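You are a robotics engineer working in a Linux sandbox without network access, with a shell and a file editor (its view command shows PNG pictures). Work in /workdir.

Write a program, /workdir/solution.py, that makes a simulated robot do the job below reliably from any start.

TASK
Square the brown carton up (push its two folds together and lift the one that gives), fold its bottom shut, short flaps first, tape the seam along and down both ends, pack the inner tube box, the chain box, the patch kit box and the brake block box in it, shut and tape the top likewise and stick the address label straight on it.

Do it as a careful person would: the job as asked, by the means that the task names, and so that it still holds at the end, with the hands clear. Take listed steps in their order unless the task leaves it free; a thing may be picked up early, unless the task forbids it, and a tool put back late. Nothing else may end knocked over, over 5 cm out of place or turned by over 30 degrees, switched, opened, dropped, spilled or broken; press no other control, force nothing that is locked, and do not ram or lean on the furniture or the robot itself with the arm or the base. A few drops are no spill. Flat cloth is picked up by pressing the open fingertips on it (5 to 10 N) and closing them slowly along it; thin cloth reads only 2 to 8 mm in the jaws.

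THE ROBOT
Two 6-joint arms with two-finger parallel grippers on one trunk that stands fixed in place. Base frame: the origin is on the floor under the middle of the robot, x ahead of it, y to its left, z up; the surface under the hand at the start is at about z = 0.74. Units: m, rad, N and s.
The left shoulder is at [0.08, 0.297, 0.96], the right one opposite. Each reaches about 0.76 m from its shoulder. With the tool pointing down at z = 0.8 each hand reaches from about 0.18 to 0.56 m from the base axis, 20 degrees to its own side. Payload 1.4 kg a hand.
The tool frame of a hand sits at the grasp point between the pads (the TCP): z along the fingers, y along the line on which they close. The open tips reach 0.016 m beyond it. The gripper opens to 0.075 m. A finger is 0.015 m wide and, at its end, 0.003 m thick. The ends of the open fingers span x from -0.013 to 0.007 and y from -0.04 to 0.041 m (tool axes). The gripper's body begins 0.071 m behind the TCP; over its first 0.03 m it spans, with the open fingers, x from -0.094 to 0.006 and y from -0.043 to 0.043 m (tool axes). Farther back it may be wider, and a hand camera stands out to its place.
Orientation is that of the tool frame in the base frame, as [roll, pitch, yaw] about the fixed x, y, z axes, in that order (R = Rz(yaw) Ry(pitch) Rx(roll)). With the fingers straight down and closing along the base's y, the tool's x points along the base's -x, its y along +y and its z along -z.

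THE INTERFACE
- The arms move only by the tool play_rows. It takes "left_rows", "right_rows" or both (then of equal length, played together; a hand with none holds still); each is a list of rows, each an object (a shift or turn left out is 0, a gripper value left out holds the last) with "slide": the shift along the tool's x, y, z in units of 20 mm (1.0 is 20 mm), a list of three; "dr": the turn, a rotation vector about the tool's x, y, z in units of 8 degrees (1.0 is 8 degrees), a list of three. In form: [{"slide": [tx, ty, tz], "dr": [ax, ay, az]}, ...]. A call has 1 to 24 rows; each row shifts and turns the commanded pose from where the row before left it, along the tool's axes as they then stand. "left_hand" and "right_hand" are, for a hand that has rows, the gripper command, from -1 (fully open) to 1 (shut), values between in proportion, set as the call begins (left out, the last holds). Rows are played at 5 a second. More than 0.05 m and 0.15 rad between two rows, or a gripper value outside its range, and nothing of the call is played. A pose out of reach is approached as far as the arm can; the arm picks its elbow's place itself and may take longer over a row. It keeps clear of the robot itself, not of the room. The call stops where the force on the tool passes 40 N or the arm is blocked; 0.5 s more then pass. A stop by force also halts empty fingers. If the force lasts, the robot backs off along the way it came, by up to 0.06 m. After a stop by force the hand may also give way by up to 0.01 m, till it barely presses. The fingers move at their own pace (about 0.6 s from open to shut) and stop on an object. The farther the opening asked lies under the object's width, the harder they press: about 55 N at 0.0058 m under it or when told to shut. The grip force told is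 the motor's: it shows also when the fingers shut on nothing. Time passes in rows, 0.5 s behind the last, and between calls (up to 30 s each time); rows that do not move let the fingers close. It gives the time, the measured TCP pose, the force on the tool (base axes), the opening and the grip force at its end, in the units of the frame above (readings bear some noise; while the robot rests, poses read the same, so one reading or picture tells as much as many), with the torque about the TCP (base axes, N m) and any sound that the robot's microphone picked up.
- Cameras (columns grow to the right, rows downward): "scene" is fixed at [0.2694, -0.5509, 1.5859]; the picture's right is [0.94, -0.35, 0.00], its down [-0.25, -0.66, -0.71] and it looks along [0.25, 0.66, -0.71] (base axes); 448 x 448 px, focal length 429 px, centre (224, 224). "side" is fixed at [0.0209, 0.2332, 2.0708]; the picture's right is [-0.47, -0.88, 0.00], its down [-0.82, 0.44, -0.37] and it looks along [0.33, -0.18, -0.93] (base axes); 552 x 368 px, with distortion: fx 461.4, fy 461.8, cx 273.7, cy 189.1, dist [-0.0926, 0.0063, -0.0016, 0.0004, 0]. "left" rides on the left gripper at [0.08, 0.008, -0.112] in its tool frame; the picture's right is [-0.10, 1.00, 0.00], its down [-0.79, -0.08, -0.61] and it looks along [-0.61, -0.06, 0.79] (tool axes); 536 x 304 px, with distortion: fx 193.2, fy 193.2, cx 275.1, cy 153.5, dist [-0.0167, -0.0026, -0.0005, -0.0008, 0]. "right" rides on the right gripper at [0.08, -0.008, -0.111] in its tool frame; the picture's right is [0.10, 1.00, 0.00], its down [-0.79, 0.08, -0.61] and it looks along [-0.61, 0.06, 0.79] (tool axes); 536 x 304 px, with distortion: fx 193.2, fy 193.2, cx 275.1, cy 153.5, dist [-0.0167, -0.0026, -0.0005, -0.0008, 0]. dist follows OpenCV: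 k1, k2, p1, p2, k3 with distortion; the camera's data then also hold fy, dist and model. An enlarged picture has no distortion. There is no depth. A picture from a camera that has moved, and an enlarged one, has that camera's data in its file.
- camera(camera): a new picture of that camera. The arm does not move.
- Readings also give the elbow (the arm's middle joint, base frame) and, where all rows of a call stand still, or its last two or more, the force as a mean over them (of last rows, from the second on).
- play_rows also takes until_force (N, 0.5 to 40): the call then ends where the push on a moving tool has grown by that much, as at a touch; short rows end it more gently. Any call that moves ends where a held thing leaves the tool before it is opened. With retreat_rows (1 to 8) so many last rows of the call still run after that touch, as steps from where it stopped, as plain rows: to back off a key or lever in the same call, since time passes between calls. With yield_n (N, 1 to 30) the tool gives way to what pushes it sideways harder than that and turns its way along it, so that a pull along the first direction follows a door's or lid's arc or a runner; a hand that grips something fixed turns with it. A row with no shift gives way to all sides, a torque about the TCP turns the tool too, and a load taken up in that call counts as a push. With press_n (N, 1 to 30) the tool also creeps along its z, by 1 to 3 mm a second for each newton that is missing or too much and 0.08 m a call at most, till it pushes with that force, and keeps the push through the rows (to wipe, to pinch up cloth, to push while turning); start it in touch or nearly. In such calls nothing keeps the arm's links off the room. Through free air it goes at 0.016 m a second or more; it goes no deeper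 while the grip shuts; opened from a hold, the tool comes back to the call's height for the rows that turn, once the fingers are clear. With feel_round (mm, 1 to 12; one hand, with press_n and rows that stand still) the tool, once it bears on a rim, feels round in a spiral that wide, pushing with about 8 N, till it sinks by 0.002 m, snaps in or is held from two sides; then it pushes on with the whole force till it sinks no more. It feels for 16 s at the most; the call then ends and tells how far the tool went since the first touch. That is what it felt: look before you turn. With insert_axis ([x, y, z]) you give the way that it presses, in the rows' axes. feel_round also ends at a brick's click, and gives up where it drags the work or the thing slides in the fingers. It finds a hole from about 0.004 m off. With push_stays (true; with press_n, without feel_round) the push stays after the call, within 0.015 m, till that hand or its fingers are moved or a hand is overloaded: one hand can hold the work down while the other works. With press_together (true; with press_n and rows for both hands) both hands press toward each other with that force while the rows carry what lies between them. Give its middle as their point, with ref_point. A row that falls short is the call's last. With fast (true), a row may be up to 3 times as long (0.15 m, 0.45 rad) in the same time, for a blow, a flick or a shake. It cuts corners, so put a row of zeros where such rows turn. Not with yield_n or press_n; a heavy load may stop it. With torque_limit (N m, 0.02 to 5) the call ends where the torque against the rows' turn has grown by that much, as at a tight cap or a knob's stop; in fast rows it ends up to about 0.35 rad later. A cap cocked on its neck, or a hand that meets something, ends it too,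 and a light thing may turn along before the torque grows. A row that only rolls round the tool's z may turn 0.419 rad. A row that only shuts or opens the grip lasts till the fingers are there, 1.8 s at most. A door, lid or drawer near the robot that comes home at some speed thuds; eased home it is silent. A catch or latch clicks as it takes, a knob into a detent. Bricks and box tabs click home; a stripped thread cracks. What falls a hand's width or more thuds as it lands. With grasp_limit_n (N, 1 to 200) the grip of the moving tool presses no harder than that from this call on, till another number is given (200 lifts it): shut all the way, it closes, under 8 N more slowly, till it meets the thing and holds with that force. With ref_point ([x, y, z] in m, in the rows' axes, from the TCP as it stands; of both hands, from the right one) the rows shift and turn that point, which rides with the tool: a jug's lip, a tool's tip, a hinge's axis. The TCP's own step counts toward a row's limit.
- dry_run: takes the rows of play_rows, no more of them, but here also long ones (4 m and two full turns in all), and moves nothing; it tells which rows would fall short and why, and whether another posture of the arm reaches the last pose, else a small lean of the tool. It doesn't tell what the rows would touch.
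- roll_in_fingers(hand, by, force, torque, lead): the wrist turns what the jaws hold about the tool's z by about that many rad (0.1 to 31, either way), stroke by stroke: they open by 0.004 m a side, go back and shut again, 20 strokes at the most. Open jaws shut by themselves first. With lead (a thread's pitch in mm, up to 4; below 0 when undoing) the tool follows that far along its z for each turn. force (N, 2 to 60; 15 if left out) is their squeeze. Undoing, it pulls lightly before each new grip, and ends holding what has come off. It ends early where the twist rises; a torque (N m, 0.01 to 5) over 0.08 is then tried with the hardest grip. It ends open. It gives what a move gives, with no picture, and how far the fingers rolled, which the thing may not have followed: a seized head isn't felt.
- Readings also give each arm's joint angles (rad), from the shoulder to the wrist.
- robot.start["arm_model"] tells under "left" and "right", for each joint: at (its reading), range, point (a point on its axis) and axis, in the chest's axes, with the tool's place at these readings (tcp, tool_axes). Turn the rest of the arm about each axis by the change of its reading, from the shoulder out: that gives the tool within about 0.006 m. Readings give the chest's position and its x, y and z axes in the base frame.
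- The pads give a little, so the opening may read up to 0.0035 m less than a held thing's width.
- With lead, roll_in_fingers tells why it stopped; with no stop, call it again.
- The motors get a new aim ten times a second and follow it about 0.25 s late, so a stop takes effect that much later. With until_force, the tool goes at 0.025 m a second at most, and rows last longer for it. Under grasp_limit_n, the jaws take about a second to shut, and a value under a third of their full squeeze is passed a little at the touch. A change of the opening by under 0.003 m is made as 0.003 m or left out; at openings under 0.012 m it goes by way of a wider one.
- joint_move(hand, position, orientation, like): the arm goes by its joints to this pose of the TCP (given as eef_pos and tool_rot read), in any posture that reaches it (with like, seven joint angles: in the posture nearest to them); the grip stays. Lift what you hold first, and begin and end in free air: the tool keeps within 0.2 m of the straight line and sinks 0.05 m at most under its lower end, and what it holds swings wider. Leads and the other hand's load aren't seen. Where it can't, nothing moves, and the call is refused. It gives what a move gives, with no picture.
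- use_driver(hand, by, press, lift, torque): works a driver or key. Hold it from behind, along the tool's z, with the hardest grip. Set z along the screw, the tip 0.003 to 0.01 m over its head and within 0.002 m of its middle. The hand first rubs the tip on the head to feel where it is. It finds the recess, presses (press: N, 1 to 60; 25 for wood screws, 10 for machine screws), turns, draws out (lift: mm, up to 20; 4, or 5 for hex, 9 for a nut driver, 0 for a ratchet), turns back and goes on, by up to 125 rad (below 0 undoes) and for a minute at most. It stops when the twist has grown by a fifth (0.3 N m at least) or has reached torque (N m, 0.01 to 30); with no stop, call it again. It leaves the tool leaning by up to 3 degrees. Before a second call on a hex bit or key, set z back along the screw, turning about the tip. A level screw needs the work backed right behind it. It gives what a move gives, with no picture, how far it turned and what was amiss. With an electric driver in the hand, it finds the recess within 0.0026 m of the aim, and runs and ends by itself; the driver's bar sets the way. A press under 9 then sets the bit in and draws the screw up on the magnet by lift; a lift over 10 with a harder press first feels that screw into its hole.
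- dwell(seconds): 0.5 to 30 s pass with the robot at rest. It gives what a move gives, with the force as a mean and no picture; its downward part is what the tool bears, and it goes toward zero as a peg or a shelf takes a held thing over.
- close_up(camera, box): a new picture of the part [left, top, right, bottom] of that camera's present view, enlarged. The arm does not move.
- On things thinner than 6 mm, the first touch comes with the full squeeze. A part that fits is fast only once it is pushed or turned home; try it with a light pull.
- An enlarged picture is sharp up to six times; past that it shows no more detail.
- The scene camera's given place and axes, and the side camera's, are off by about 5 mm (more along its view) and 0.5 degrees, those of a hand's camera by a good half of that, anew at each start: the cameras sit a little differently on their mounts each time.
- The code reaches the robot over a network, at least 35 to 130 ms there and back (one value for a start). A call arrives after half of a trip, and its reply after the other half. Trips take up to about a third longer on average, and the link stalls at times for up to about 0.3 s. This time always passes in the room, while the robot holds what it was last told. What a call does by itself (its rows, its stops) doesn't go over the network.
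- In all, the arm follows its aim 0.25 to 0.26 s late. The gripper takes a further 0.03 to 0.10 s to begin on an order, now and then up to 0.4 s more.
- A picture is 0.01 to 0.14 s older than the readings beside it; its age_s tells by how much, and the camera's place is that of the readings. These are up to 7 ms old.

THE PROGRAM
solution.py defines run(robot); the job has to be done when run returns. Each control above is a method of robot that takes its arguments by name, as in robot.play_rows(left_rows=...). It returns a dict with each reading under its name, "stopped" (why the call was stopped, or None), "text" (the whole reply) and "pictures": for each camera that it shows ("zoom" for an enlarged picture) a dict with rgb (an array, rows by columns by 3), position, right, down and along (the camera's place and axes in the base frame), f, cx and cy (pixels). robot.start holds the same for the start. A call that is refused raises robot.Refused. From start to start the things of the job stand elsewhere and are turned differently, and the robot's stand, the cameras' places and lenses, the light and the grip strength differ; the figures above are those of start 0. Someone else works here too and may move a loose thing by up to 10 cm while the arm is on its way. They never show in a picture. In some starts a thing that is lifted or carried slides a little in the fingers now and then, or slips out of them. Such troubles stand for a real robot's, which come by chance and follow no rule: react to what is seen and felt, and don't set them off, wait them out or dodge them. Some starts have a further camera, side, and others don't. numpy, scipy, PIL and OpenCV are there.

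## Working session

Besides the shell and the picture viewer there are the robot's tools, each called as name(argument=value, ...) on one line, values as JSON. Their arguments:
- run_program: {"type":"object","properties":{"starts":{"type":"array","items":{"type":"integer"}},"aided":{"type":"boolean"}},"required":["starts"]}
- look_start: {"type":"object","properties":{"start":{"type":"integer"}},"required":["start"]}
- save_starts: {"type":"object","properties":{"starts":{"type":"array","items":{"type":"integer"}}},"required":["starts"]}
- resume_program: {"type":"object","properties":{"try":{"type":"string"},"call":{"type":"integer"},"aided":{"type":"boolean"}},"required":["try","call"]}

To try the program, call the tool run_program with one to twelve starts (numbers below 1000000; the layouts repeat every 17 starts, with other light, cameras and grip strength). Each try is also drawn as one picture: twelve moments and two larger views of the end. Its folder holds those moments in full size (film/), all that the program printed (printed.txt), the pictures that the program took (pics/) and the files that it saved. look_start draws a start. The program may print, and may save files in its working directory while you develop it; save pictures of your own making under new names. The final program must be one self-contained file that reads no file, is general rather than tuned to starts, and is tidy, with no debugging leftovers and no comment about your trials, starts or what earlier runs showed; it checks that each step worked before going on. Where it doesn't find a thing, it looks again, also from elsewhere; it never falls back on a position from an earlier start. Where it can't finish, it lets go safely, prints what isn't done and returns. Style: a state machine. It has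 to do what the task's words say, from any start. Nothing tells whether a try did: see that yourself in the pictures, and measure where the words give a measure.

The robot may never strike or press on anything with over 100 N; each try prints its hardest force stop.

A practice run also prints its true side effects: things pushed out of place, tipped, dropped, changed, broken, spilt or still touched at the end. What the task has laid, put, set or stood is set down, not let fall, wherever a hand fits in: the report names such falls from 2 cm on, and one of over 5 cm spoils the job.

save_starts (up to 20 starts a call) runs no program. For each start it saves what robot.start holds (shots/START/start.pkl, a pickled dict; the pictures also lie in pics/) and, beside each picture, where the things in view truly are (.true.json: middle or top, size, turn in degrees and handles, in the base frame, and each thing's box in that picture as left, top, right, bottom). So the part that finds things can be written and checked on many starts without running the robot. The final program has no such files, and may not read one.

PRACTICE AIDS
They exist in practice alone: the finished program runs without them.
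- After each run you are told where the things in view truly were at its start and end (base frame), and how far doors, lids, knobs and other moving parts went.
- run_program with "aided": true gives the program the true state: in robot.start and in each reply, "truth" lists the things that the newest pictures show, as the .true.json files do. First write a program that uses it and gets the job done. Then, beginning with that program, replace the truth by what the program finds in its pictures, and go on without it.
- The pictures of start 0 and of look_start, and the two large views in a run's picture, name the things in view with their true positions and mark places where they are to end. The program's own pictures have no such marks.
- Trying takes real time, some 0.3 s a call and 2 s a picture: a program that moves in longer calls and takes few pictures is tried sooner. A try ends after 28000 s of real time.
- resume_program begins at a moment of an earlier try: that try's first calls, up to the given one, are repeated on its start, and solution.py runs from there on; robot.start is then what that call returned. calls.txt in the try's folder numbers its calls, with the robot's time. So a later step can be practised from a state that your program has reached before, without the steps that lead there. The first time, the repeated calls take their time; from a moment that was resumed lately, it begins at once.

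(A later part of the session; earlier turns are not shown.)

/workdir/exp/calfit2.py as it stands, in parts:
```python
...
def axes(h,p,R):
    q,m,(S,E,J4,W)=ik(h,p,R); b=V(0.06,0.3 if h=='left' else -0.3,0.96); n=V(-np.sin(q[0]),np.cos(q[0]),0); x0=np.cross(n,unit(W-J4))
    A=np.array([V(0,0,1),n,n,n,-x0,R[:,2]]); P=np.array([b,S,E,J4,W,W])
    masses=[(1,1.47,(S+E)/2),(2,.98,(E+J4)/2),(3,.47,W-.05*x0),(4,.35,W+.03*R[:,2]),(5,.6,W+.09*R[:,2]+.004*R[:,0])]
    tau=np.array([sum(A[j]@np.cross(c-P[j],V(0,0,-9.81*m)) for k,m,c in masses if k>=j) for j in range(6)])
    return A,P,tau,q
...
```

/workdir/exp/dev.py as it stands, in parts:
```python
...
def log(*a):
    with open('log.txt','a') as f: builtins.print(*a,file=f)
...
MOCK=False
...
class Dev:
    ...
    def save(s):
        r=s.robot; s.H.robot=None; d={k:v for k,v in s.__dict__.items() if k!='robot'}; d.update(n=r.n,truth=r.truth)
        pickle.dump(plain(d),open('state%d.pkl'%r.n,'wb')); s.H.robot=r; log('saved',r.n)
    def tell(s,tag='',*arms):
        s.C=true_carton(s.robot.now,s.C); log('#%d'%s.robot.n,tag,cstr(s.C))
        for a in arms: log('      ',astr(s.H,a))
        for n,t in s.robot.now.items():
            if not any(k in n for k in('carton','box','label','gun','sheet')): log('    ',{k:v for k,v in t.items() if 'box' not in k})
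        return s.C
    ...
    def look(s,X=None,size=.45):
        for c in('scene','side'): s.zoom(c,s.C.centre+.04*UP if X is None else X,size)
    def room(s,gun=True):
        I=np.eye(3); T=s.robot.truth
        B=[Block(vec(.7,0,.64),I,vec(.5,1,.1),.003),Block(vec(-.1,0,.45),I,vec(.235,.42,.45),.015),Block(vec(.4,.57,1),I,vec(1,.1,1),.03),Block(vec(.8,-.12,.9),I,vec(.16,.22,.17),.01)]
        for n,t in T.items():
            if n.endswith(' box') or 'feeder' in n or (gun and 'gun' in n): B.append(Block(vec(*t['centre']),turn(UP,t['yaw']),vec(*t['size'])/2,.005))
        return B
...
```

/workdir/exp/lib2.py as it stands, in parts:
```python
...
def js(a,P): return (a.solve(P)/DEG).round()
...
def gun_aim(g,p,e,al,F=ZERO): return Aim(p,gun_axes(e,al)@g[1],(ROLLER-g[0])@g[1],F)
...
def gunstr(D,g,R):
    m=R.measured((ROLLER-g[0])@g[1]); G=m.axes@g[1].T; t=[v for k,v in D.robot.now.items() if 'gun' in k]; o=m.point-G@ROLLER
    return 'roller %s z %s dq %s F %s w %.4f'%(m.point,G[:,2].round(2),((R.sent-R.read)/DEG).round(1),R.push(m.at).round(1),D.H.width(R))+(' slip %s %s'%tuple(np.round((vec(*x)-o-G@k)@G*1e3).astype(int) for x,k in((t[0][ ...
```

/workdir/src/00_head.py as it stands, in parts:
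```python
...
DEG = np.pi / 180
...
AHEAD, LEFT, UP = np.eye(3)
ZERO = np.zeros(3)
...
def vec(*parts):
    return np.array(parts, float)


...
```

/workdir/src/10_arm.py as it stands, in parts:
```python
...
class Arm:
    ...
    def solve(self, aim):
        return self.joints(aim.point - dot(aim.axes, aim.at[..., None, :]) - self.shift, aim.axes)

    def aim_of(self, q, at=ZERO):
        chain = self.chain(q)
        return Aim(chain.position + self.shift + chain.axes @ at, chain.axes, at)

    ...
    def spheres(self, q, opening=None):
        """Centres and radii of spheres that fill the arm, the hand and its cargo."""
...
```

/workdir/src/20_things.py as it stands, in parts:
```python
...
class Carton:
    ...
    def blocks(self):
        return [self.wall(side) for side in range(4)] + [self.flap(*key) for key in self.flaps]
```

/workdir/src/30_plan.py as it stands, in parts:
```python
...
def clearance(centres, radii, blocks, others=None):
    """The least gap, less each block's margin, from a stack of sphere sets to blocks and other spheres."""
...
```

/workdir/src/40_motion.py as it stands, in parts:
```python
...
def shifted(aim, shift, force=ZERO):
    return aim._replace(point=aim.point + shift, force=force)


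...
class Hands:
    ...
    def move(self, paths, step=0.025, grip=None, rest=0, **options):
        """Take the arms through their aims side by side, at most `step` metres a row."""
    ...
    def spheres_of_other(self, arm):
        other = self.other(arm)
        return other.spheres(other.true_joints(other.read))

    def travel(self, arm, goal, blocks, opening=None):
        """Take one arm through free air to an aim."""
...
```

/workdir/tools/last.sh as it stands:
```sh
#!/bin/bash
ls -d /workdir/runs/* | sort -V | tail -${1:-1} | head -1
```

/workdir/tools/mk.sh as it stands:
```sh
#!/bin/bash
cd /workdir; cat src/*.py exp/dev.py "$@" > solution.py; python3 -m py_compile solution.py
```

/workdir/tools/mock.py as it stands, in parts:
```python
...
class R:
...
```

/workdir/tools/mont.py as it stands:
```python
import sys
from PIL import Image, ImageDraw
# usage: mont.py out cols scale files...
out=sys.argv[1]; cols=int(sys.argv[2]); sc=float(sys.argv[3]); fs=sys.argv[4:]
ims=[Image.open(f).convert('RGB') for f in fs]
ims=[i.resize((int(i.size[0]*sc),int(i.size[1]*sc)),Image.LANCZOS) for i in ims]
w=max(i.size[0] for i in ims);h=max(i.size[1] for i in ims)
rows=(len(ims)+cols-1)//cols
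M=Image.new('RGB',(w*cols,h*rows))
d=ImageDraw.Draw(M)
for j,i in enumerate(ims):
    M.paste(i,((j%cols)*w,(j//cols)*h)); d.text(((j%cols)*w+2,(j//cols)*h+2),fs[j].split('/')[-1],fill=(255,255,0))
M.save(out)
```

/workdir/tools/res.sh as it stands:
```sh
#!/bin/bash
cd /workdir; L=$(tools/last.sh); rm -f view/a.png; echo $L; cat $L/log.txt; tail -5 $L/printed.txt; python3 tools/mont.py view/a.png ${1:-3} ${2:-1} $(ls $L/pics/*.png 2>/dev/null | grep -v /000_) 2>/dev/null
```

```bash
cd /workdir && tools/res.sh 3 0.9 | cut -c1-200 
```

```text
/workdir/runs/068_start14
#143 start [ 0.404 -0.05   0.871] yaw 90/0 z [-0.  0. -1.] th 88 B0=90 B1=90 B2=90 B3=90
roller [ 0.608 -0.41   0.773] z [-0.01 -0.    1.  ] dq [-0.2  0.1  0.2 -0.6  1.6 -0.6] F [-0.5 -0.2  0.5] w 0.0217 slip [ 1  2 -2] [0 2 0]
[-39.  53.  77.  49.   5.  91.]
roller [ 0.605 -0.409  0.85 ] z [ 0. -0.  1.] dq [-0.1 -0.4 -0.4  1.1  2.4 -0.5] F [-1.5 -0.8  1.5] w 0.0217 slip [ 0  3 -3] [-1  2 -2]
saved 158
roller [ 0.405 -0.198  0.866] z [-1.   -0.   -0.01] dq [-0.3  0.3 -0.2 -3.5  0.3 -0.1] F [ 7.   0.6 -6.9] w 0.0217 slip [-3 -3  0] [-4 -2  3] [ 27. -30. 147. -21. -27.  -2.]
saved 167
```

View /workdir/view/a.png

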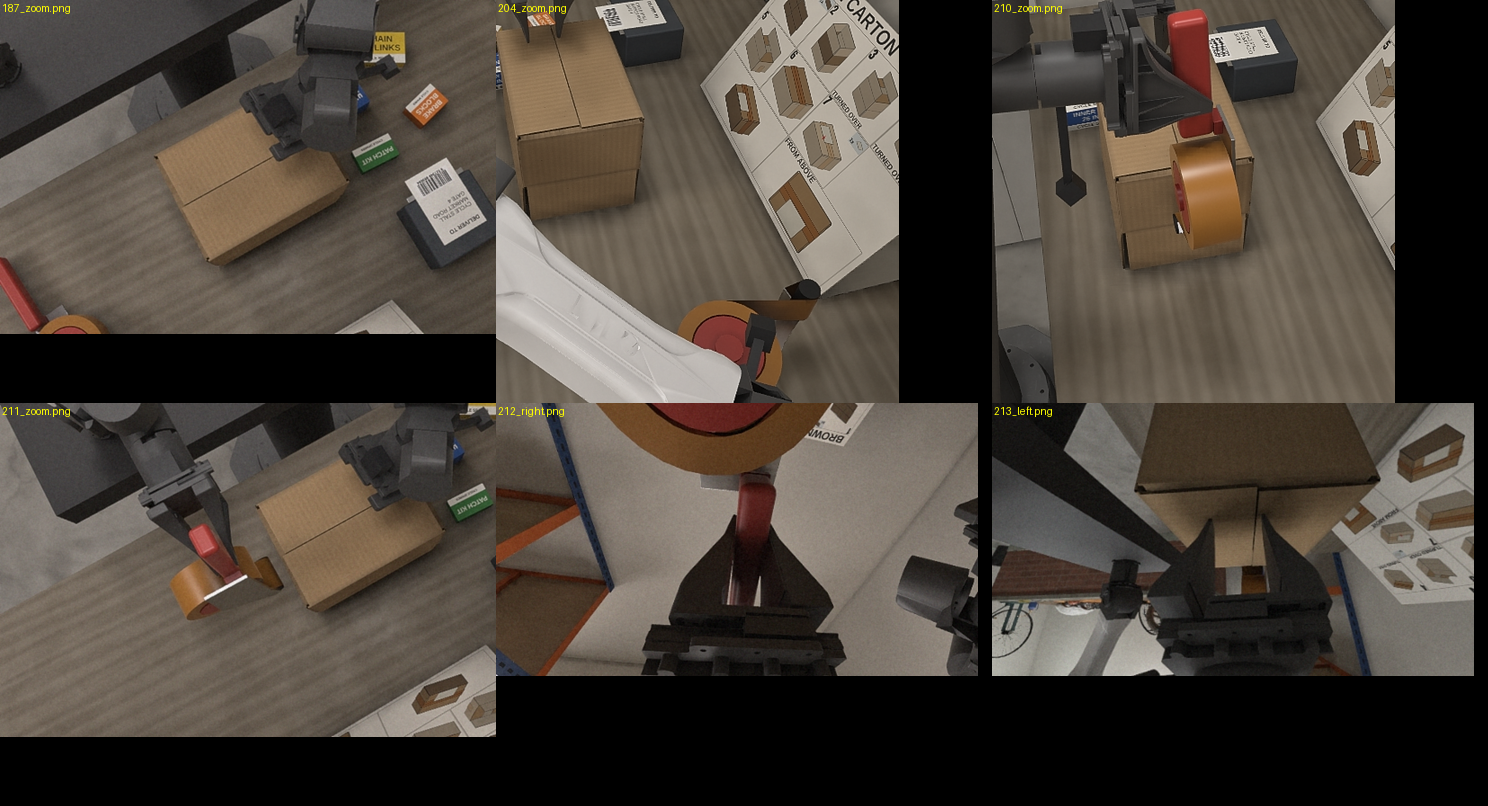

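```bash
cd /workdir
cat > exp/e31.py <<'E'
def run(robot):
    D=Dev(robot,'/workdir/runs/068_start14/state167.pkl'); H=D.H; L,R=H.arms
    C=D.tell('start'); g=D.g; e=C.axes[:,0]; top=C.centre*vec(1,1,0)+.9236*UP; hold=L.aim
    def go(s,h,al,Fe,Fu,tag='',brace=0):
        H.move({R:gun_aim(g,top+s*e+h*UP,e,al,Fe*e+Fu*UP),L:hold._replace(force=hold.force-brace*e)},step=.005); D.tell(tag); log('     ',s,h,gunstr(D,g,R))
    go(-.1255,-.06,85,0,0); go(-.1255,-.06,85,4,0,brace=1); go(-.1255,-.045,85,4,1,brace=1);go(-.1255,-.03,85,4,1,brace=1); go(-.1255,0,85,4,1,brace=1); D.look(top-.1*e,.3)
    go(-.122,.0085,85,3,-2); go(-.1135,.012,85,1,-5); go(-.08,.012,85,1,-5);  go(-.04,.012,85,1,-5); D.look(top-.1*e,.3); D.save()
E
tools/mk.sh exp/lib2.py exp/e31.py && python3 tools/mock.py runs/068_start14/state167.pkl | cut -c1-250 | grep -v '^#\|^   '
```

```text
mock ok: 9 calls 50 rows ~16 s, cpu 0.2
```

resume_program(try="068_start14", call=167, aided=true)

```text
start 14: the program ran to its end; ended at 332 s after 13 calls; force stops 0; side effects: spares carton back bottom is still touched; spares carton front bottom is still touched; spares gun is still touched; picture: runs/069_start14/film.png
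truly, at the start (base frame, m): brown carton middle [0.4, -0.04, 0.742], turned -90.0 degrees; inner tube box middle [0.32, 0.155, 0.761], turned 2.0 degrees; brown carton inside top [0.355, -0.04, 0.823], turned -90.0 degrees; chain box middle [0.298, 0.248, 0.755], turned 59.0 degrees; patch kit box middle [0.45, 0.15, 0.752], turned -93.0 degrees; brake block box middle [0.423, 0.265, 0.755], turned -76.0 degrees; address label middle [0.575, 0.19, 0.815], turned -90.0 degrees; brown carton left bottom flap middle [0.313, -0.01, 0.748], turned to 0.0 degrees (shut 90.0, open 0.0); brown carton front bottom flap middle [0.309, -0.04, 0.742], turned to 0.0 degrees (shut 90.0, open 0.0); brown carton back bottom flap middle [0.309, -0.2, 0.751], turned to 0.0 degrees (shut 90.0, open 0.0); brown carton left wall middle [0.4, -0.01, 0.748], turned to 2.0 degrees (shut 90.0, open 0.0); brown carton right bottom flap middle [0.312, -0.23, 0.745], turned to -0.0 degrees (shut 90.0, open 0.0); brown carton back wall middle [0.4, -0.2, 0.751], turned to 178.0 degrees (shut 90.0, open 0.0); brown carton right wall middle [0.4, -0.23, 0.745], turned to 2.0 degrees (shut 90.0, open 0.0); brown carton left top flap middle [0.487, -0.01, 0.748], turned to 0.0 degrees (shut 90.0, open 0.0); brown carton front top flap middle [0.491, -0.04, 0.742], turned to 0.0 degrees (shut 90.0, open 0.0)
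truly, at the end (base frame, m): brown carton middle [0.323, -0.047, 0.871], turned -90.0 degrees; inner tube box middle [0.32, 0.155, 0.761], turned 2.0 degrees; brown carton inside top [0.405, -0.047, 0.916], turned -90.0 degrees; chain box middle [0.298, 0.248, 0.755], turned 59.0 degrees; patch kit box middle [0.45, 0.15, 0.752], turned -93.0 degrees; brake block box middle [0.423, 0.265, 0.755], turned -76.0 degrees; address label middle [0.575, 0.19, 0.815], turned -90.0 degrees; brown carton left bottom flap middle [0.404, 0.022, 0.918], turned to 90.0 degrees (shut 90.0, open 0.0); brown carton left wall middle [0.406, 0.062, 0.871], turned to 88.2 degrees (shut 90.0, open 0.0); brown carton front bottom flap middle [0.363, -0.047, 0.922], turned to 90.3 degrees (shut 90.0, open 0.0); red tape gun middle [0.402, -0.121, 1.081], turned -72.0 degrees; brown carton back bottom flap middle [0.446, -0.052, 0.922], turned to 90.3 degrees (shut 90.0, open 0.0); brown carton back wall middle [0.486, -0.053, 0.871], turned to 91.8 degrees (shut 90.0, open 0.0); brown carton right bottom flap middle [0.405, -0.121, 0.918], turned to 90.0 degrees (shut 90.0, open 0.0); brown carton left top flap middle [0.406, 0.062, 0.784], turned to 0.0 degrees (shut 90.0, open 0.0); brown carton front top flap middle [0.321, -0.047, 0.78], turned to -1.9 degrees (shut 90.0, open 0.0)
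truly, parts that move: brown carton left bottom flap turns from 90 (shut) to 0 (open) degrees: 0 at the start, 0 to 90 on the way, 90 at the end; brown carton front bottom flap turns from 90 (shut) to 0 (open) degrees: 0 at the start, 0 to 90.3 on the way, 90.3 at the end; brown carton back bottom flap turns from 90 (shut) to 0 (open) degrees: 0 at the start, 0 to 90.3 on the way, 90.3 at the end; brown carton left wall turns from 90 (shut) to 0 (open) degrees: 2 at the start, 2 to 88.2 on the way, 88.2 at the end; brown carton right bottom flap turns from 90 (shut) to 0 (open) degrees: -0 at the start, -0 to 90 on the way, 90 at the end; brown carton back wall turns from 90 (shut) to 0 (open) degrees: 178 at the start, 91.8 to 178 on the way, 91.8 at the end; brown carton right wall turns from 90 (shut) to 0 (open) degrees: 2 at the start, 2 to 88.2 on the way, 88.2 at the end; brown carton left top flap turns from 90 (shut) to 0 (open) degrees: 0 at the start, 0 to 0 on the way, 0 at the end
```

```bash
cd /workdir && tools/res.sh 5 0.7 | cut -c1-200 
```

```text
/workdir/runs/069_start14
#167 start [ 0.404 -0.05   0.871] yaw 90/0 z [-0.  0. -1.] th 88 B0=90 B1=90 B2=90 B3=90
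#168  [ 0.404 -0.05   0.871] yaw 90/0 z [-0.  0. -1.] th 88 B0=90 B1=90 B2=90 B3=90
      -0.1255 -0.06 roller [ 0.404 -0.177  0.863] z [-1.    0.02  0.  ] dq [-0.2  0.1 -0.3 -4.8 -0.1  0. ] F [ 6.4  0.4 -5. ] w 0.0217 slip [-3 -1 -1] [-3 -1  2]
#169  [ 0.405 -0.05   0.871] yaw 89/0 z [-0.  0. -1.] th 88 B0=90 B1=90 B2=90 B3=90
      -0.1255 -0.06 roller [ 0.406 -0.173  0.868] z [-1.    0.   -0.01] dq [ 0.1 -0.4 -0.2 -7.9  4.6  5.8] F [ 3.8  4.7 -2.8] w 0.0217 slip [-2  2  0] [-3  1  2]
   #170 None ['heard: rip']
#170  [ 0.405 -0.05   0.871] yaw 90/0 z [-0.  0. -1.] th 88 B0=90 B1=90 B2=90 B3=90
      -0.1255 -0.045 roller [ 0.408 -0.172  0.885] z [-1.    0.   -0.02] dq [-0.  -0.7 -0.1 -6.9  4.3  6.3] F [ 2.9  4.7 -2.4] w 0.0217 slip [-3  2  0] [-2  1  3]
   #171 None ['heard: rip']
#171  [ 0.405 -0.05   0.871] yaw 90/0 z [-0.  0. -1.] th 88 B0=90 B1=90 B2=90 B3=90
      -0.1255 -0.03 roller [ 0.41  -0.172  0.902] z [-1.    0.   -0.02] dq [ 0.1 -0.5 -0.3 -6.2  4.3  6.3] F [ 1.3  4.6 -1.2] w 0.0217 slip [-2  3  0] [-3  1  2]
   #172 None ['heard: rip']
#172  [ 0.405 -0.05   0.871] yaw 90/0 z [-0.  0. -1.] th 88 B0=90 B1=90 B2=90 B3=90
      -0.1255 0 roller [ 0.418 -0.126  0.948] z [-1.   -0.06 -0.08] dq [ 0.1 -0.  -0.8 -2.5 -0.1  0.4] F [-0.6  0.   0.6] w 0.0217 slip [-4 -2  0] [-4 -2  2]
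#175  [ 0.405 -0.05   0.871] yaw 90/0 z [-0.  0. -1.] th 88 B0=90 B1=90 B2=90 B3=90
      -0.122 0.0085 roller [ 0.403 -0.143  0.932] z [-1.   -0.04  0.  ] dq [-0.1 -0.1 -0.3 -1.7 -0.6 -1. ] F [ 0.1 -0.5 -0.3] w 0.0217 slip [-3 -2  0] [-4 -3  3]
#176  [ 0.405 -0.05   0.871] yaw 90/0 z [-0.  0. -1.] th 88 B0=90 B1=90 B2=90 B3=90
      -0.1135 0.012 roller [ 0.399 -0.149  0.931] z [-1.   -0.02  0.02] dq [-0.   0.1  0.6  2.2 -1.1 -2.8] F [ 0.6 -1.2 -3.8] w 0.0217 slip [-5 -2  0] [-6 -2  4]
   #177 None ['heard: rip']
#177  [ 0.405 -0.05   0.871] yaw 90/0 z [-0.  0. -1.] th 88 B0=90 B1=90 B2=90 B3=90
      -0.08 0.012 roller [ 0.401 -0.124  0.931] z [-1.   -0.    0.01] dq [ 0.   0.2  0.4  0.6 -0.1 -0. ] F [ 1.9  0.4 -4.8] w 0.0217 slip [-4 -1  0] [-4 -1  4]
   #178 None ['heard: rip, rip']
#178  [ 0.405 -0.05   0.871] yaw 90/0 z [-0.  0. -1.] th 88 B0=90 B1=90 B2=90 B3=90
      -0.04 0.012 roller [ 0.401 -0.084  0.932] z [-1.   -0.    0.01] dq [-0.3  0.3  0.1  0.9  0.3  0.4] F [ 3.4  0.7 -6.4] w 0.0217 slip [-4 -1  1] [-5 -1  3]
saved 180
```

View /workdir/view/a.png

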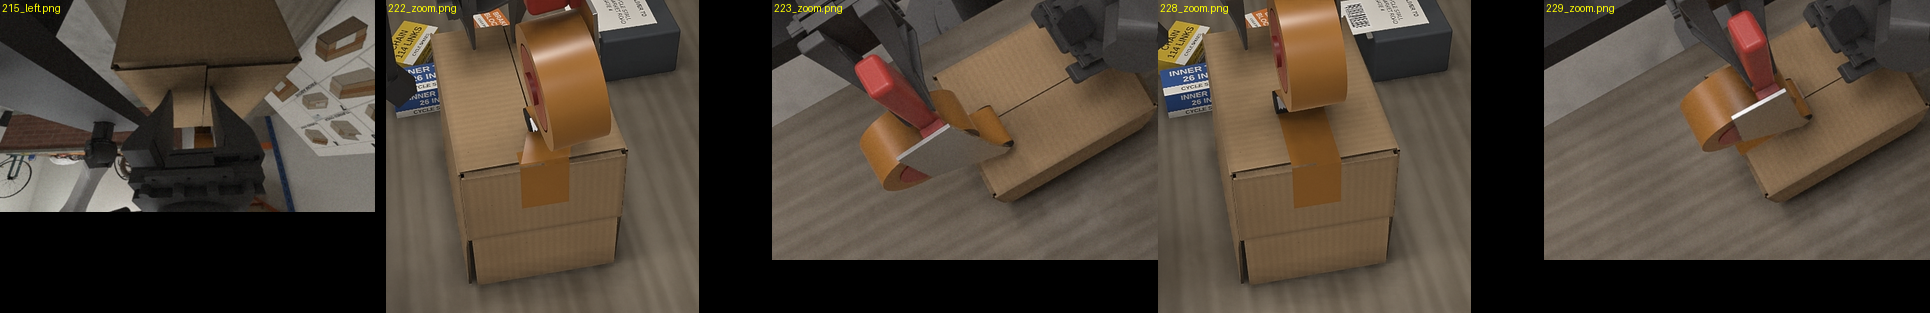

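```bash
cd /workdir
cat > exp/e32.py <<'E'
def run(robot):
    D=Dev(robot,'/workdir/runs/069_start14/state180.pkl'); H=D.H; L,R=H.arms
    C=D.tell('start'); g=D.g; e=C.axes[:,0]; top=C.centre*vec(1,1,0)+.9236*UP; hold=L.aim
    def go(s,h,al,Fe,Fu,tag=''):
        H.move({R:gun_aim(g,top+s*e+h*UP,e,al,Fe*e+Fu*UP)},step=.008); D.tell(tag); log('     ',s,h,al,gunstr(D,g,R),js(R,R.aim) if MOCK else '',clearance(*R.spheres(R.solve(R.aim)),[],H.spheres_of_other(R)).round(3))
    go(-.01,.012,90,1,-4)
    H.move({L:[hold._replace(force=ZERO),shifted(hold,.03*UP+.03*LEFT)]},step=.01); D.tell('left off')
    H.travel(L,L.aim_of(vec(5,-10,85,80,0,0)*DEG),D.room()+C.blocks())
    go(.05,.012,70,1,-4); go(.1,.012,45,1,-4); D.save(); go(.1135,.012,38,.5,-2); go(.122,.0085,35,0,-1); go(.1255,0,30,0,-1); D.look(top+.1*e,.35); D.save()
    go(.1255,-.02,30,-.3,-1); go(.1255,-.04,30,-.3,-1); go(.1255,-.06,30,-.3,-1); D.look(top+.1*e,.35); D.robot.camera(camera='left'); D.save()
    go(.1255,-.065,45,-.3,-1); go(.13,-.07,60,-.3,-1); go(.14,-.075,75,-.3,-1); D.look(top+.1*e,.35);  go(.19,-.075,75,0,0); D.look(top+.1*e,.35); D.robot.camera(camera='left'); D.save()
E
tools/mk.sh exp/lib2.py exp/e32.py && python3 tools/mock.py runs/069_start14/state180.pkl | cut -c1-250 | grep -v '^#' | sed 's/roller.*w 0.....//'
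```

```text
      -0.01 0.012 90  slip [-9 16  2] [-8  8  5] [ 48. -14. 120.  -9. -49.   6.] 0.045
      0.05 0.012 70  slip [ 42 121   3] [ 40 146   6] [ 63.  14.  93.  -5. -64. -10.] 0.15
      0.1 0.012 45  slip [150 194   6] [158 254   7] [ 70.  51.  45.   6. -73. -33.] -0.003
      0.1135 0.012 38  slip [191 181  -1] [208 255   1] [ 71.  70.  14.  18. -75. -40.] -0.02
      0.122 0.0085 35  slip [199 175  -9] [219 254  -7] [ 72.  72.  14.  16. -76. -44.] -0.018
      0.1255 0 30  slip [209 176 -11] [235 260 -10] [ 72.  75.  14.  12. -77. -49.] -0.011
      0.1255 -0.02 30  slip [204 190 -12] [230 275 -10] [ 72.  78.  14.  10. -77. -49.] -0.005
      0.1255 -0.04 30  slip [198 208 -11] [224 293  -9] [ 72.  80.  14.   7. -77. -49.] 0.005
      0.1255 -0.06 30  slip [191 226 -10] [218 311  -8] [ 72.  82.  14.   5. -77. -49.] 0.021
      0.1255 -0.065 45  slip [122 246   3] [132 310   5] [ 71.  60.  47.  -3. -74. -32.] 0.015
      0.13 -0.07 60  slip [ 45 237   3] [ 46 278   5] [ 69.  43.  70. -10. -71. -17.] 0.041
      0.14 -0.075 75  slip [-28 214   3] [-30 230   5] [ 66.  30.  88. -16. -68.  -3.] 0.085
      0.19 -0.075 75  slip [-14 260  -4] [-16 277  -2] [ 68.  41.  70.  -7. -70.  -2.] 0.039
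mock ok: 15 calls 110 rows ~32 s, cpu 0.3
```

```bash
cd /workdir && sed -i 's/vec(5,-10,85,80,0,0)/vec(10,-25,80,80,0,0)/; s/go(.1,.012,45/go(.1,.012,55/; s/.012,38,/.012,50,/; s/.0085,35,/.0085,46,/; s/,30,0,-1/,42,0,-1/; s/,30,-.3/,41,-.3/g; s/-.065,45/-.065,50/' exp/e32.py
tools/mk.sh exp/lib2.py exp/e32.py && python3 tools/mock.py runs/069_start14/state180.pkl | cut -c1-250 | grep -v '^#' | sed 's/roller.*w 0.....//'
```

```text
      -0.01 0.012 90  slip [-9 16  2] [-8  8  5] [ 48. -14. 120.  -9. -49.   6.] 0.045
      0.05 0.012 70  slip [ 42 121   3] [ 40 146   6] [ 63.  14.  93.  -5. -64. -10.] 0.162
      0.1 0.012 55  slip [113 189   5] [115 235   7] [ 68.  40.  60.   4. -71. -23.] 0.045
      0.1135 0.012 50  slip [148 188   1] [155 245   3] [ 70.  50.  44.   9. -73. -28.] 0.014
      0.122 0.0085 46  slip [173 183  -3] [184 249  -1] [ 70.  61.  27.  15. -74. -31.] -0.003
      0.1255 0 42  slip [179 194  -5] [192 263  -3] [ 71.  70.  14.  19. -75. -36.] 0.001
      0.1255 -0.02 41  slip [175 206  -5] [190 278  -3] [ 71.  73.  14.  16. -75. -37.] 0.009
      0.1255 -0.04 41  slip [164 219  -6] [179 291  -4] [ 71.  67.  30.   6. -75. -37.] 0.024
      0.1255 -0.06 41  slip [151 235  -6] [166 306  -4] [ 71.  66.  37.   0. -75. -37.] 0.038
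      0.1255 -0.065 50  slip [ 97 243   3] [103 300   5] [ 70.  53.  56.  -6. -73. -27.] 0.045
      0.13 -0.07 60  slip [ 45 237   3] [ 46 278   5] [ 69.  43.  70. -10. -71. -17.] 0.063
      0.14 -0.075 75  slip [-28 214   3] [-30 230   5] [ 66.  30.  88. -16. -68.  -3.] 0.105
      0.19 -0.075 75  slip [-14 260  -4] [-16 277  -2] [ 68.  41.  70.  -7. -70.  -2.] 0.06
mock ok: 15 calls 105 rows ~32 s, cpu 0.3
```

```bash
cd /workdir && sed -i 's/go(.1,.012,55/go(.1,.012,60/; s/.012,50,/.012,57,/; s/.0085,46,/.0085,55,/; s/,0,42,0,-1/,0,52,0,-1/; s/-.02,41,/-.02,46,/; s/,41,-.3/,44,-.3/g; s/-.06,44/-.055,44/; s/-.065,50/-.058,52/; s/.13,-.07,60/.132,-.06,62/; s/.14,-.075,75/.145,-.06,75/; s/.19,-.075/.19,-.06/' exp/e32.py
tools/mk.sh exp/lib2.py exp/e32.py && python3 tools/mock.py runs/069_start14/state180.pkl | cut -c1-250 | grep -v '^#' | sed 's/roller.*\] \[/[/'
```

```text
      -0.01 0.012 90 [ 48. -14. 120.  -9. -49.   6.] 0.045
      0.05 0.012 70 [ 63.  14.  93.  -5. -64. -10.] 0.162
      0.1 0.012 60 [ 67.  34.  66.   2. -70. -18.] 0.066
      0.1135 0.012 57 [ 69.  41.  56.   6. -71. -21.] 0.04
      0.122 0.0085 55 [ 69.  46.  49.   8. -72. -22.] 0.023
      0.1255 0 52 [ 70.  51.  43.   9. -73. -25.] 0.012
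      0.1255 -0.02 46 [ 71.  59.  37.   7. -74. -31.] 0.013
      0.1255 -0.04 44 [ 71.  61.  39.   3. -74. -33.] 0.023
      0.1255 -0.055 44 [ 71.  61.  43.  -0. -74. -33.] 0.035
      0.1255 -0.058 52 [ 70.  50.  58.  -5. -73. -25.] 0.044
      0.132 -0.06 62 [ 68.  41.  71.  -8. -71. -15.] 0.061
      0.145 -0.06 75 [ 67.  30.  84. -12. -68.  -3.] 0.095
      0.19 -0.06 75 [ 68.  41.  68.  -4. -70.  -2.] 0.052
mock ok: 15 calls 101 rows ~31 s, cpu 0.2
```

resume_program(try="069_start14", call=180, aided=true)

```text
start 14: the program ran to its end; ended at 364 s after 25 calls; force stops 0; side effects: spares gun is still touched; picture: runs/070_start14/film.png
truly, at the start (base frame, m): brown carton middle [0.4, -0.04, 0.742], turned -90.0 degrees; inner tube box middle [0.32, 0.155, 0.761], turned 2.0 degrees; brown carton inside top [0.355, -0.04, 0.823], turned -90.0 degrees; chain box middle [0.298, 0.248, 0.755], turned 59.0 degrees; patch kit box middle [0.45, 0.15, 0.752], turned -93.0 degrees; brake block box middle [0.423, 0.265, 0.755], turned -76.0 degrees; address label middle [0.575, 0.19, 0.815], turned -90.0 degrees; brown carton left bottom flap middle [0.313, -0.01, 0.748], turned to 0.0 degrees (shut 90.0, open 0.0); brown carton front bottom flap middle [0.309, -0.04, 0.742], turned to 0.0 degrees (shut 90.0, open 0.0); brown carton back bottom flap middle [0.309, -0.2, 0.751], turned to 0.0 degrees (shut 90.0, open 0.0); brown carton left wall middle [0.4, -0.01, 0.748], turned to 2.0 degrees (shut 90.0, open 0.0); brown carton right bottom flap middle [0.312, -0.23, 0.745], turned to -0.0 degrees (shut 90.0, open 0.0); brown carton back wall middle [0.4, -0.2, 0.751], turned to 178.0 degrees (shut 90.0, open 0.0); brown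 carton right wall middle [0.4, -0.23, 0.745], turned to 2.0 degrees (shut 90.0, open 0.0); brown carton left top flap middle [0.487, -0.01, 0.748], turned to 0.0 degrees (shut 90.0, open 0.0); brown carton front top flap middle [0.491, -0.04, 0.742], turned to 0.0 degrees (shut 90.0, open 0.0)
truly, at the end (base frame, m): brown carton middle [0.321, -0.063, 0.871], turned -89.0 degrees; inner tube box middle [0.32, 0.155, 0.761], turned 2.0 degrees; brown carton inside top [0.403, -0.062, 0.916], turned -89.0 degrees; chain box middle [0.298, 0.248, 0.755], turned 59.0 degrees; patch kit box middle [0.45, 0.15, 0.752], turned -93.0 degrees; brake block box middle [0.423, 0.265, 0.755], turned -76.0 degrees; address label middle [0.575, 0.19, 0.815], turned -90.0 degrees; red tape gun middle [0.405, 0.133, 1.012], turned -83.0 degrees; brown carton left bottom flap middle [0.401, 0.006, 0.918], turned to 90.0 degrees (shut 90.0, open 0.0); brown carton left wall middle [0.402, 0.047, 0.871], turned to 88.2 degrees (shut 90.0, open 0.0); brown carton front bottom flap middle [0.362, -0.063, 0.922], turned to 90.3 degrees (shut 90.0, open 0.0); brown carton back bottom flap middle [0.444, -0.067, 0.922], turned to 90.3 degrees (shut 90.0, open 0.0); brown carton back wall middle [0.485, -0.066, 0.871], turned to 91.8 degrees (shut 90.0, open 0.0); brown carton right bottom flap middle [0.405, -0.136, 0.918], turned to 90.0 degrees (shut 90.0, open 0.0); label feeder middle [0.601, 0.19, 0.777], turned -90.0 degrees; brown carton front top flap middle [0.321, -0.063, 0.78], turned to -0.5 degrees (shut 90.0, open 0.0)
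truly, parts that move: brown carton left bottom flap turns from 90 (shut) to 0 (open) degrees: 0 at the start, 0 to 90 on the way, 90 at the end; brown carton front bottom flap turns from 90 (shut) to 0 (open) degrees: 0 at the start, 0 to 90.3 on the way, 90.3 at the end; brown carton back bottom flap turns from 90 (shut) to 0 (open) degrees: 0 at the start, 0 to 90.3 on the way, 90.3 at the end; brown carton left wall turns from 90 (shut) to 0 (open) degrees: 2 at the start, 2 to 88.2 on the way, 88.2 at the end; brown carton right bottom flap turns from 90 (shut) to 0 (open) degrees: -0 at the start, -0 to 90 on the way, 90 at the end; brown carton back wall turns from 90 (shut) to 0 (open) degrees: 178 at the start, 91.8 to 178 on the way, 91.8 at the end; brown carton right wall turns from 90 (shut) to 0 (open) degrees: 2 at the start, 2 to 88.2 on the way, 88.2 at the end; brown carton left top flap turns from 90 (shut) to 0 (open) degrees: 0 at the start, 0 to 0 on the way, 0 at the end
```

```bash
cd /workdir && tools/res.sh 6 0.6 | cut -c1-170 | sed 's/B[0-3]=90//g'
```

```text
/workdir/runs/070_start14
#180 start [ 0.405 -0.05   0.871] yaw 90/0 z [-0.  0. -1.] th 88    
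   #181 None ['heard: rip']
#181  [ 0.405 -0.05   0.871] yaw 90/0 z [-0.  0. -1.] th 88    
      -0.01 0.012 90 roller [ 0.401 -0.055  0.932] z [-1.   -0.    0.01] dq [-0.4  0.2  0.1  0.   0.4  0.5] F [ 3.9  1.2 -6.1] w 0.0217 slip [-3 -2  1] [-4 -2  3]  0.039
#182 left off [ 0.404 -0.05   0.871] yaw 90/0 z [-0.  0. -1.] th 88    
   #184 None ['heard: rip, rip, rip']
#184  [ 0.403 -0.05   0.871] yaw 90/0 z [ 0.  0. -1.] th 88    
      0.05 0.012 70 roller [0.404 0.009 0.935] z [-1.   -0.01  0.  ] dq [-0.2  0.4  0.1  0.5 -0.   0.1] F [ 2.2 -0.4 -4.7] w 0.0217 slip [-2 -1  1] [-3 -2  4]  0.162
   #185 None ['heard: rip']
#185  [ 0.403 -0.049  0.872] yaw 90/-0 z [-0.   -0.01 -1.  ] th 88    
      0.1 0.012 60 roller [0.407 0.056 0.936] z [-1.   -0.01 -0.01] dq [-0.1  0.5 -0.3  1.1  0.1  2.3] F [-0.4  0.  -5.4] w 0.0217 slip [-1 -1  1] [-2 -2  3]  0.066
saved 185
#186  [ 0.403 -0.05   0.871] yaw 90/0 z [ 0.  0. -1.] th 88    
      0.1135 0.012 57 roller [0.406 0.08  0.928] z [-1.   -0.01  0.  ] dq [-0.1 -0.3  0.   0.1 -1.3 -2.6] F [ 0.6 -1.   0.2] w 0.0217 slip [ 0 -2  1] [-1 -3  3]  0.039
#187  [ 0.403 -0.05   0.871] yaw 90/0 z [ 0.  0. -1.] th 88    
      0.122 0.0085 55 roller [0.404 0.08  0.929] z [-1.    0.    0.01] dq [-0.1 -0.5  1.2 -1.5 -1.3 -3.6] F [ 1.7 -1.   1.1] w 0.0217 slip [ 1 -3  0] [ 0 -2  3]  0.023
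#188  [ 0.403 -0.05   0.871] yaw 90/0 z [ 0.  0. -1.] th 88    
      0.1255 0 52 roller [0.402 0.083 0.921] z [-1.    0.    0.01] dq [-0.2 -0.8  1.9 -2.4 -1.2 -3.9] F [ 2.5 -1.   1.5] w 0.0217 slip [ 0 -2  0] [ 0 -3  2]  0.011
saved 190
#191  [ 0.403 -0.05   0.871] yaw 90/0 z [ 0.  0. -1.] th 88    
      0.1255 -0.02 46 roller [0.405 0.083 0.901] z [-1.    0.   -0.01] dq [-0.2  0.4 -1.1  0.4 -1.3 -2.4] F [ 0.7 -1.1 -0.3] w 0.0217 slip [ 2 -2  0] [ 1 -2  3]  0.013
#192  [ 0.403 -0.05   0.871] yaw 90/0 z [ 0.  0. -1.] th 88    
      0.1255 -0.04 44 roller [0.404 0.082 0.88 ] z [-1.    0.01 -0.  ] dq [-0.1 -0.3  0.6 -0.7 -0.9 -2.7] F [ 0.9 -0.8  0.2] w 0.0217 slip [ 1 -2  0] [ 1 -2  2]  0.024
#193  [ 0.403 -0.05   0.871] yaw 90/0 z [ 0.  0. -1.] th 88    
      0.1255 -0.055 44 roller [0.403 0.08  0.869] z [-1.    0.01 -0.  ] dq [-0.2 -0.4  0.7 -1.6 -1.  -2.7] F [ 1.4 -0.8  0.4] w 0.0217 slip [ 2 -2  0] [ 1 -3  1]  0.035
saved 196
#197  [ 0.403 -0.05   0.871] yaw 90/-0 z [-0. -0. -1.] th 88    
      0.1255 -0.058 52 roller [0.404 0.078 0.861] z [-1.  0.  0.] dq [-0.3 -0.9  0.2 -1.1  0.  -0.7] F [ 2.2 -0.2 -0.4] w 0.0217 slip [ 1 -4  2] [ 1 -6  4]  0.044
#198  [ 0.403 -0.055  0.871] yaw 90/-0 z [-0. -0. -1.] th 88    
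      0.132 -0.06 62 roller [0.404 0.084 0.861] z [-1.   -0.    0.01] dq [-0.3 -0.5 -0.  -1.3 -0.4 -0.7] F [ 2.3 -0.3 -0.7] w 0.0217 slip [ 1 -5  2] [ 1 -5  4]  0.06
#199  [ 0.403 -0.065  0.871] yaw 91/0 z [ 0.  0. -1.] th 88    
      0.145 -0.06 75 roller [0.404 0.095 0.86 ] z [-1.   -0.    0.01] dq [-0.2 -0.8  0.3 -1.8 -0.4 -0.6] F [ 1.3  0.  -0.2] w 0.0217 slip [ 1 -5  1] [ 0 -5  4]  0.095
   #202 None ['heard: snap']
#202  [ 0.403 -0.065  0.871] yaw 91/-0 z [-0. -0. -1.] th 88    
      0.19 -0.06 75 roller [0.404 0.143 0.864] z [-1.  0.  0.] dq [-0.  -0.  -0.2 -0.9 -1.4 -0.7] F [ 0.9 -0.4 -0.4] w 0.0217 slip [ 1 -3  0] [ 0 -3  2]  0.052
saved 205
```

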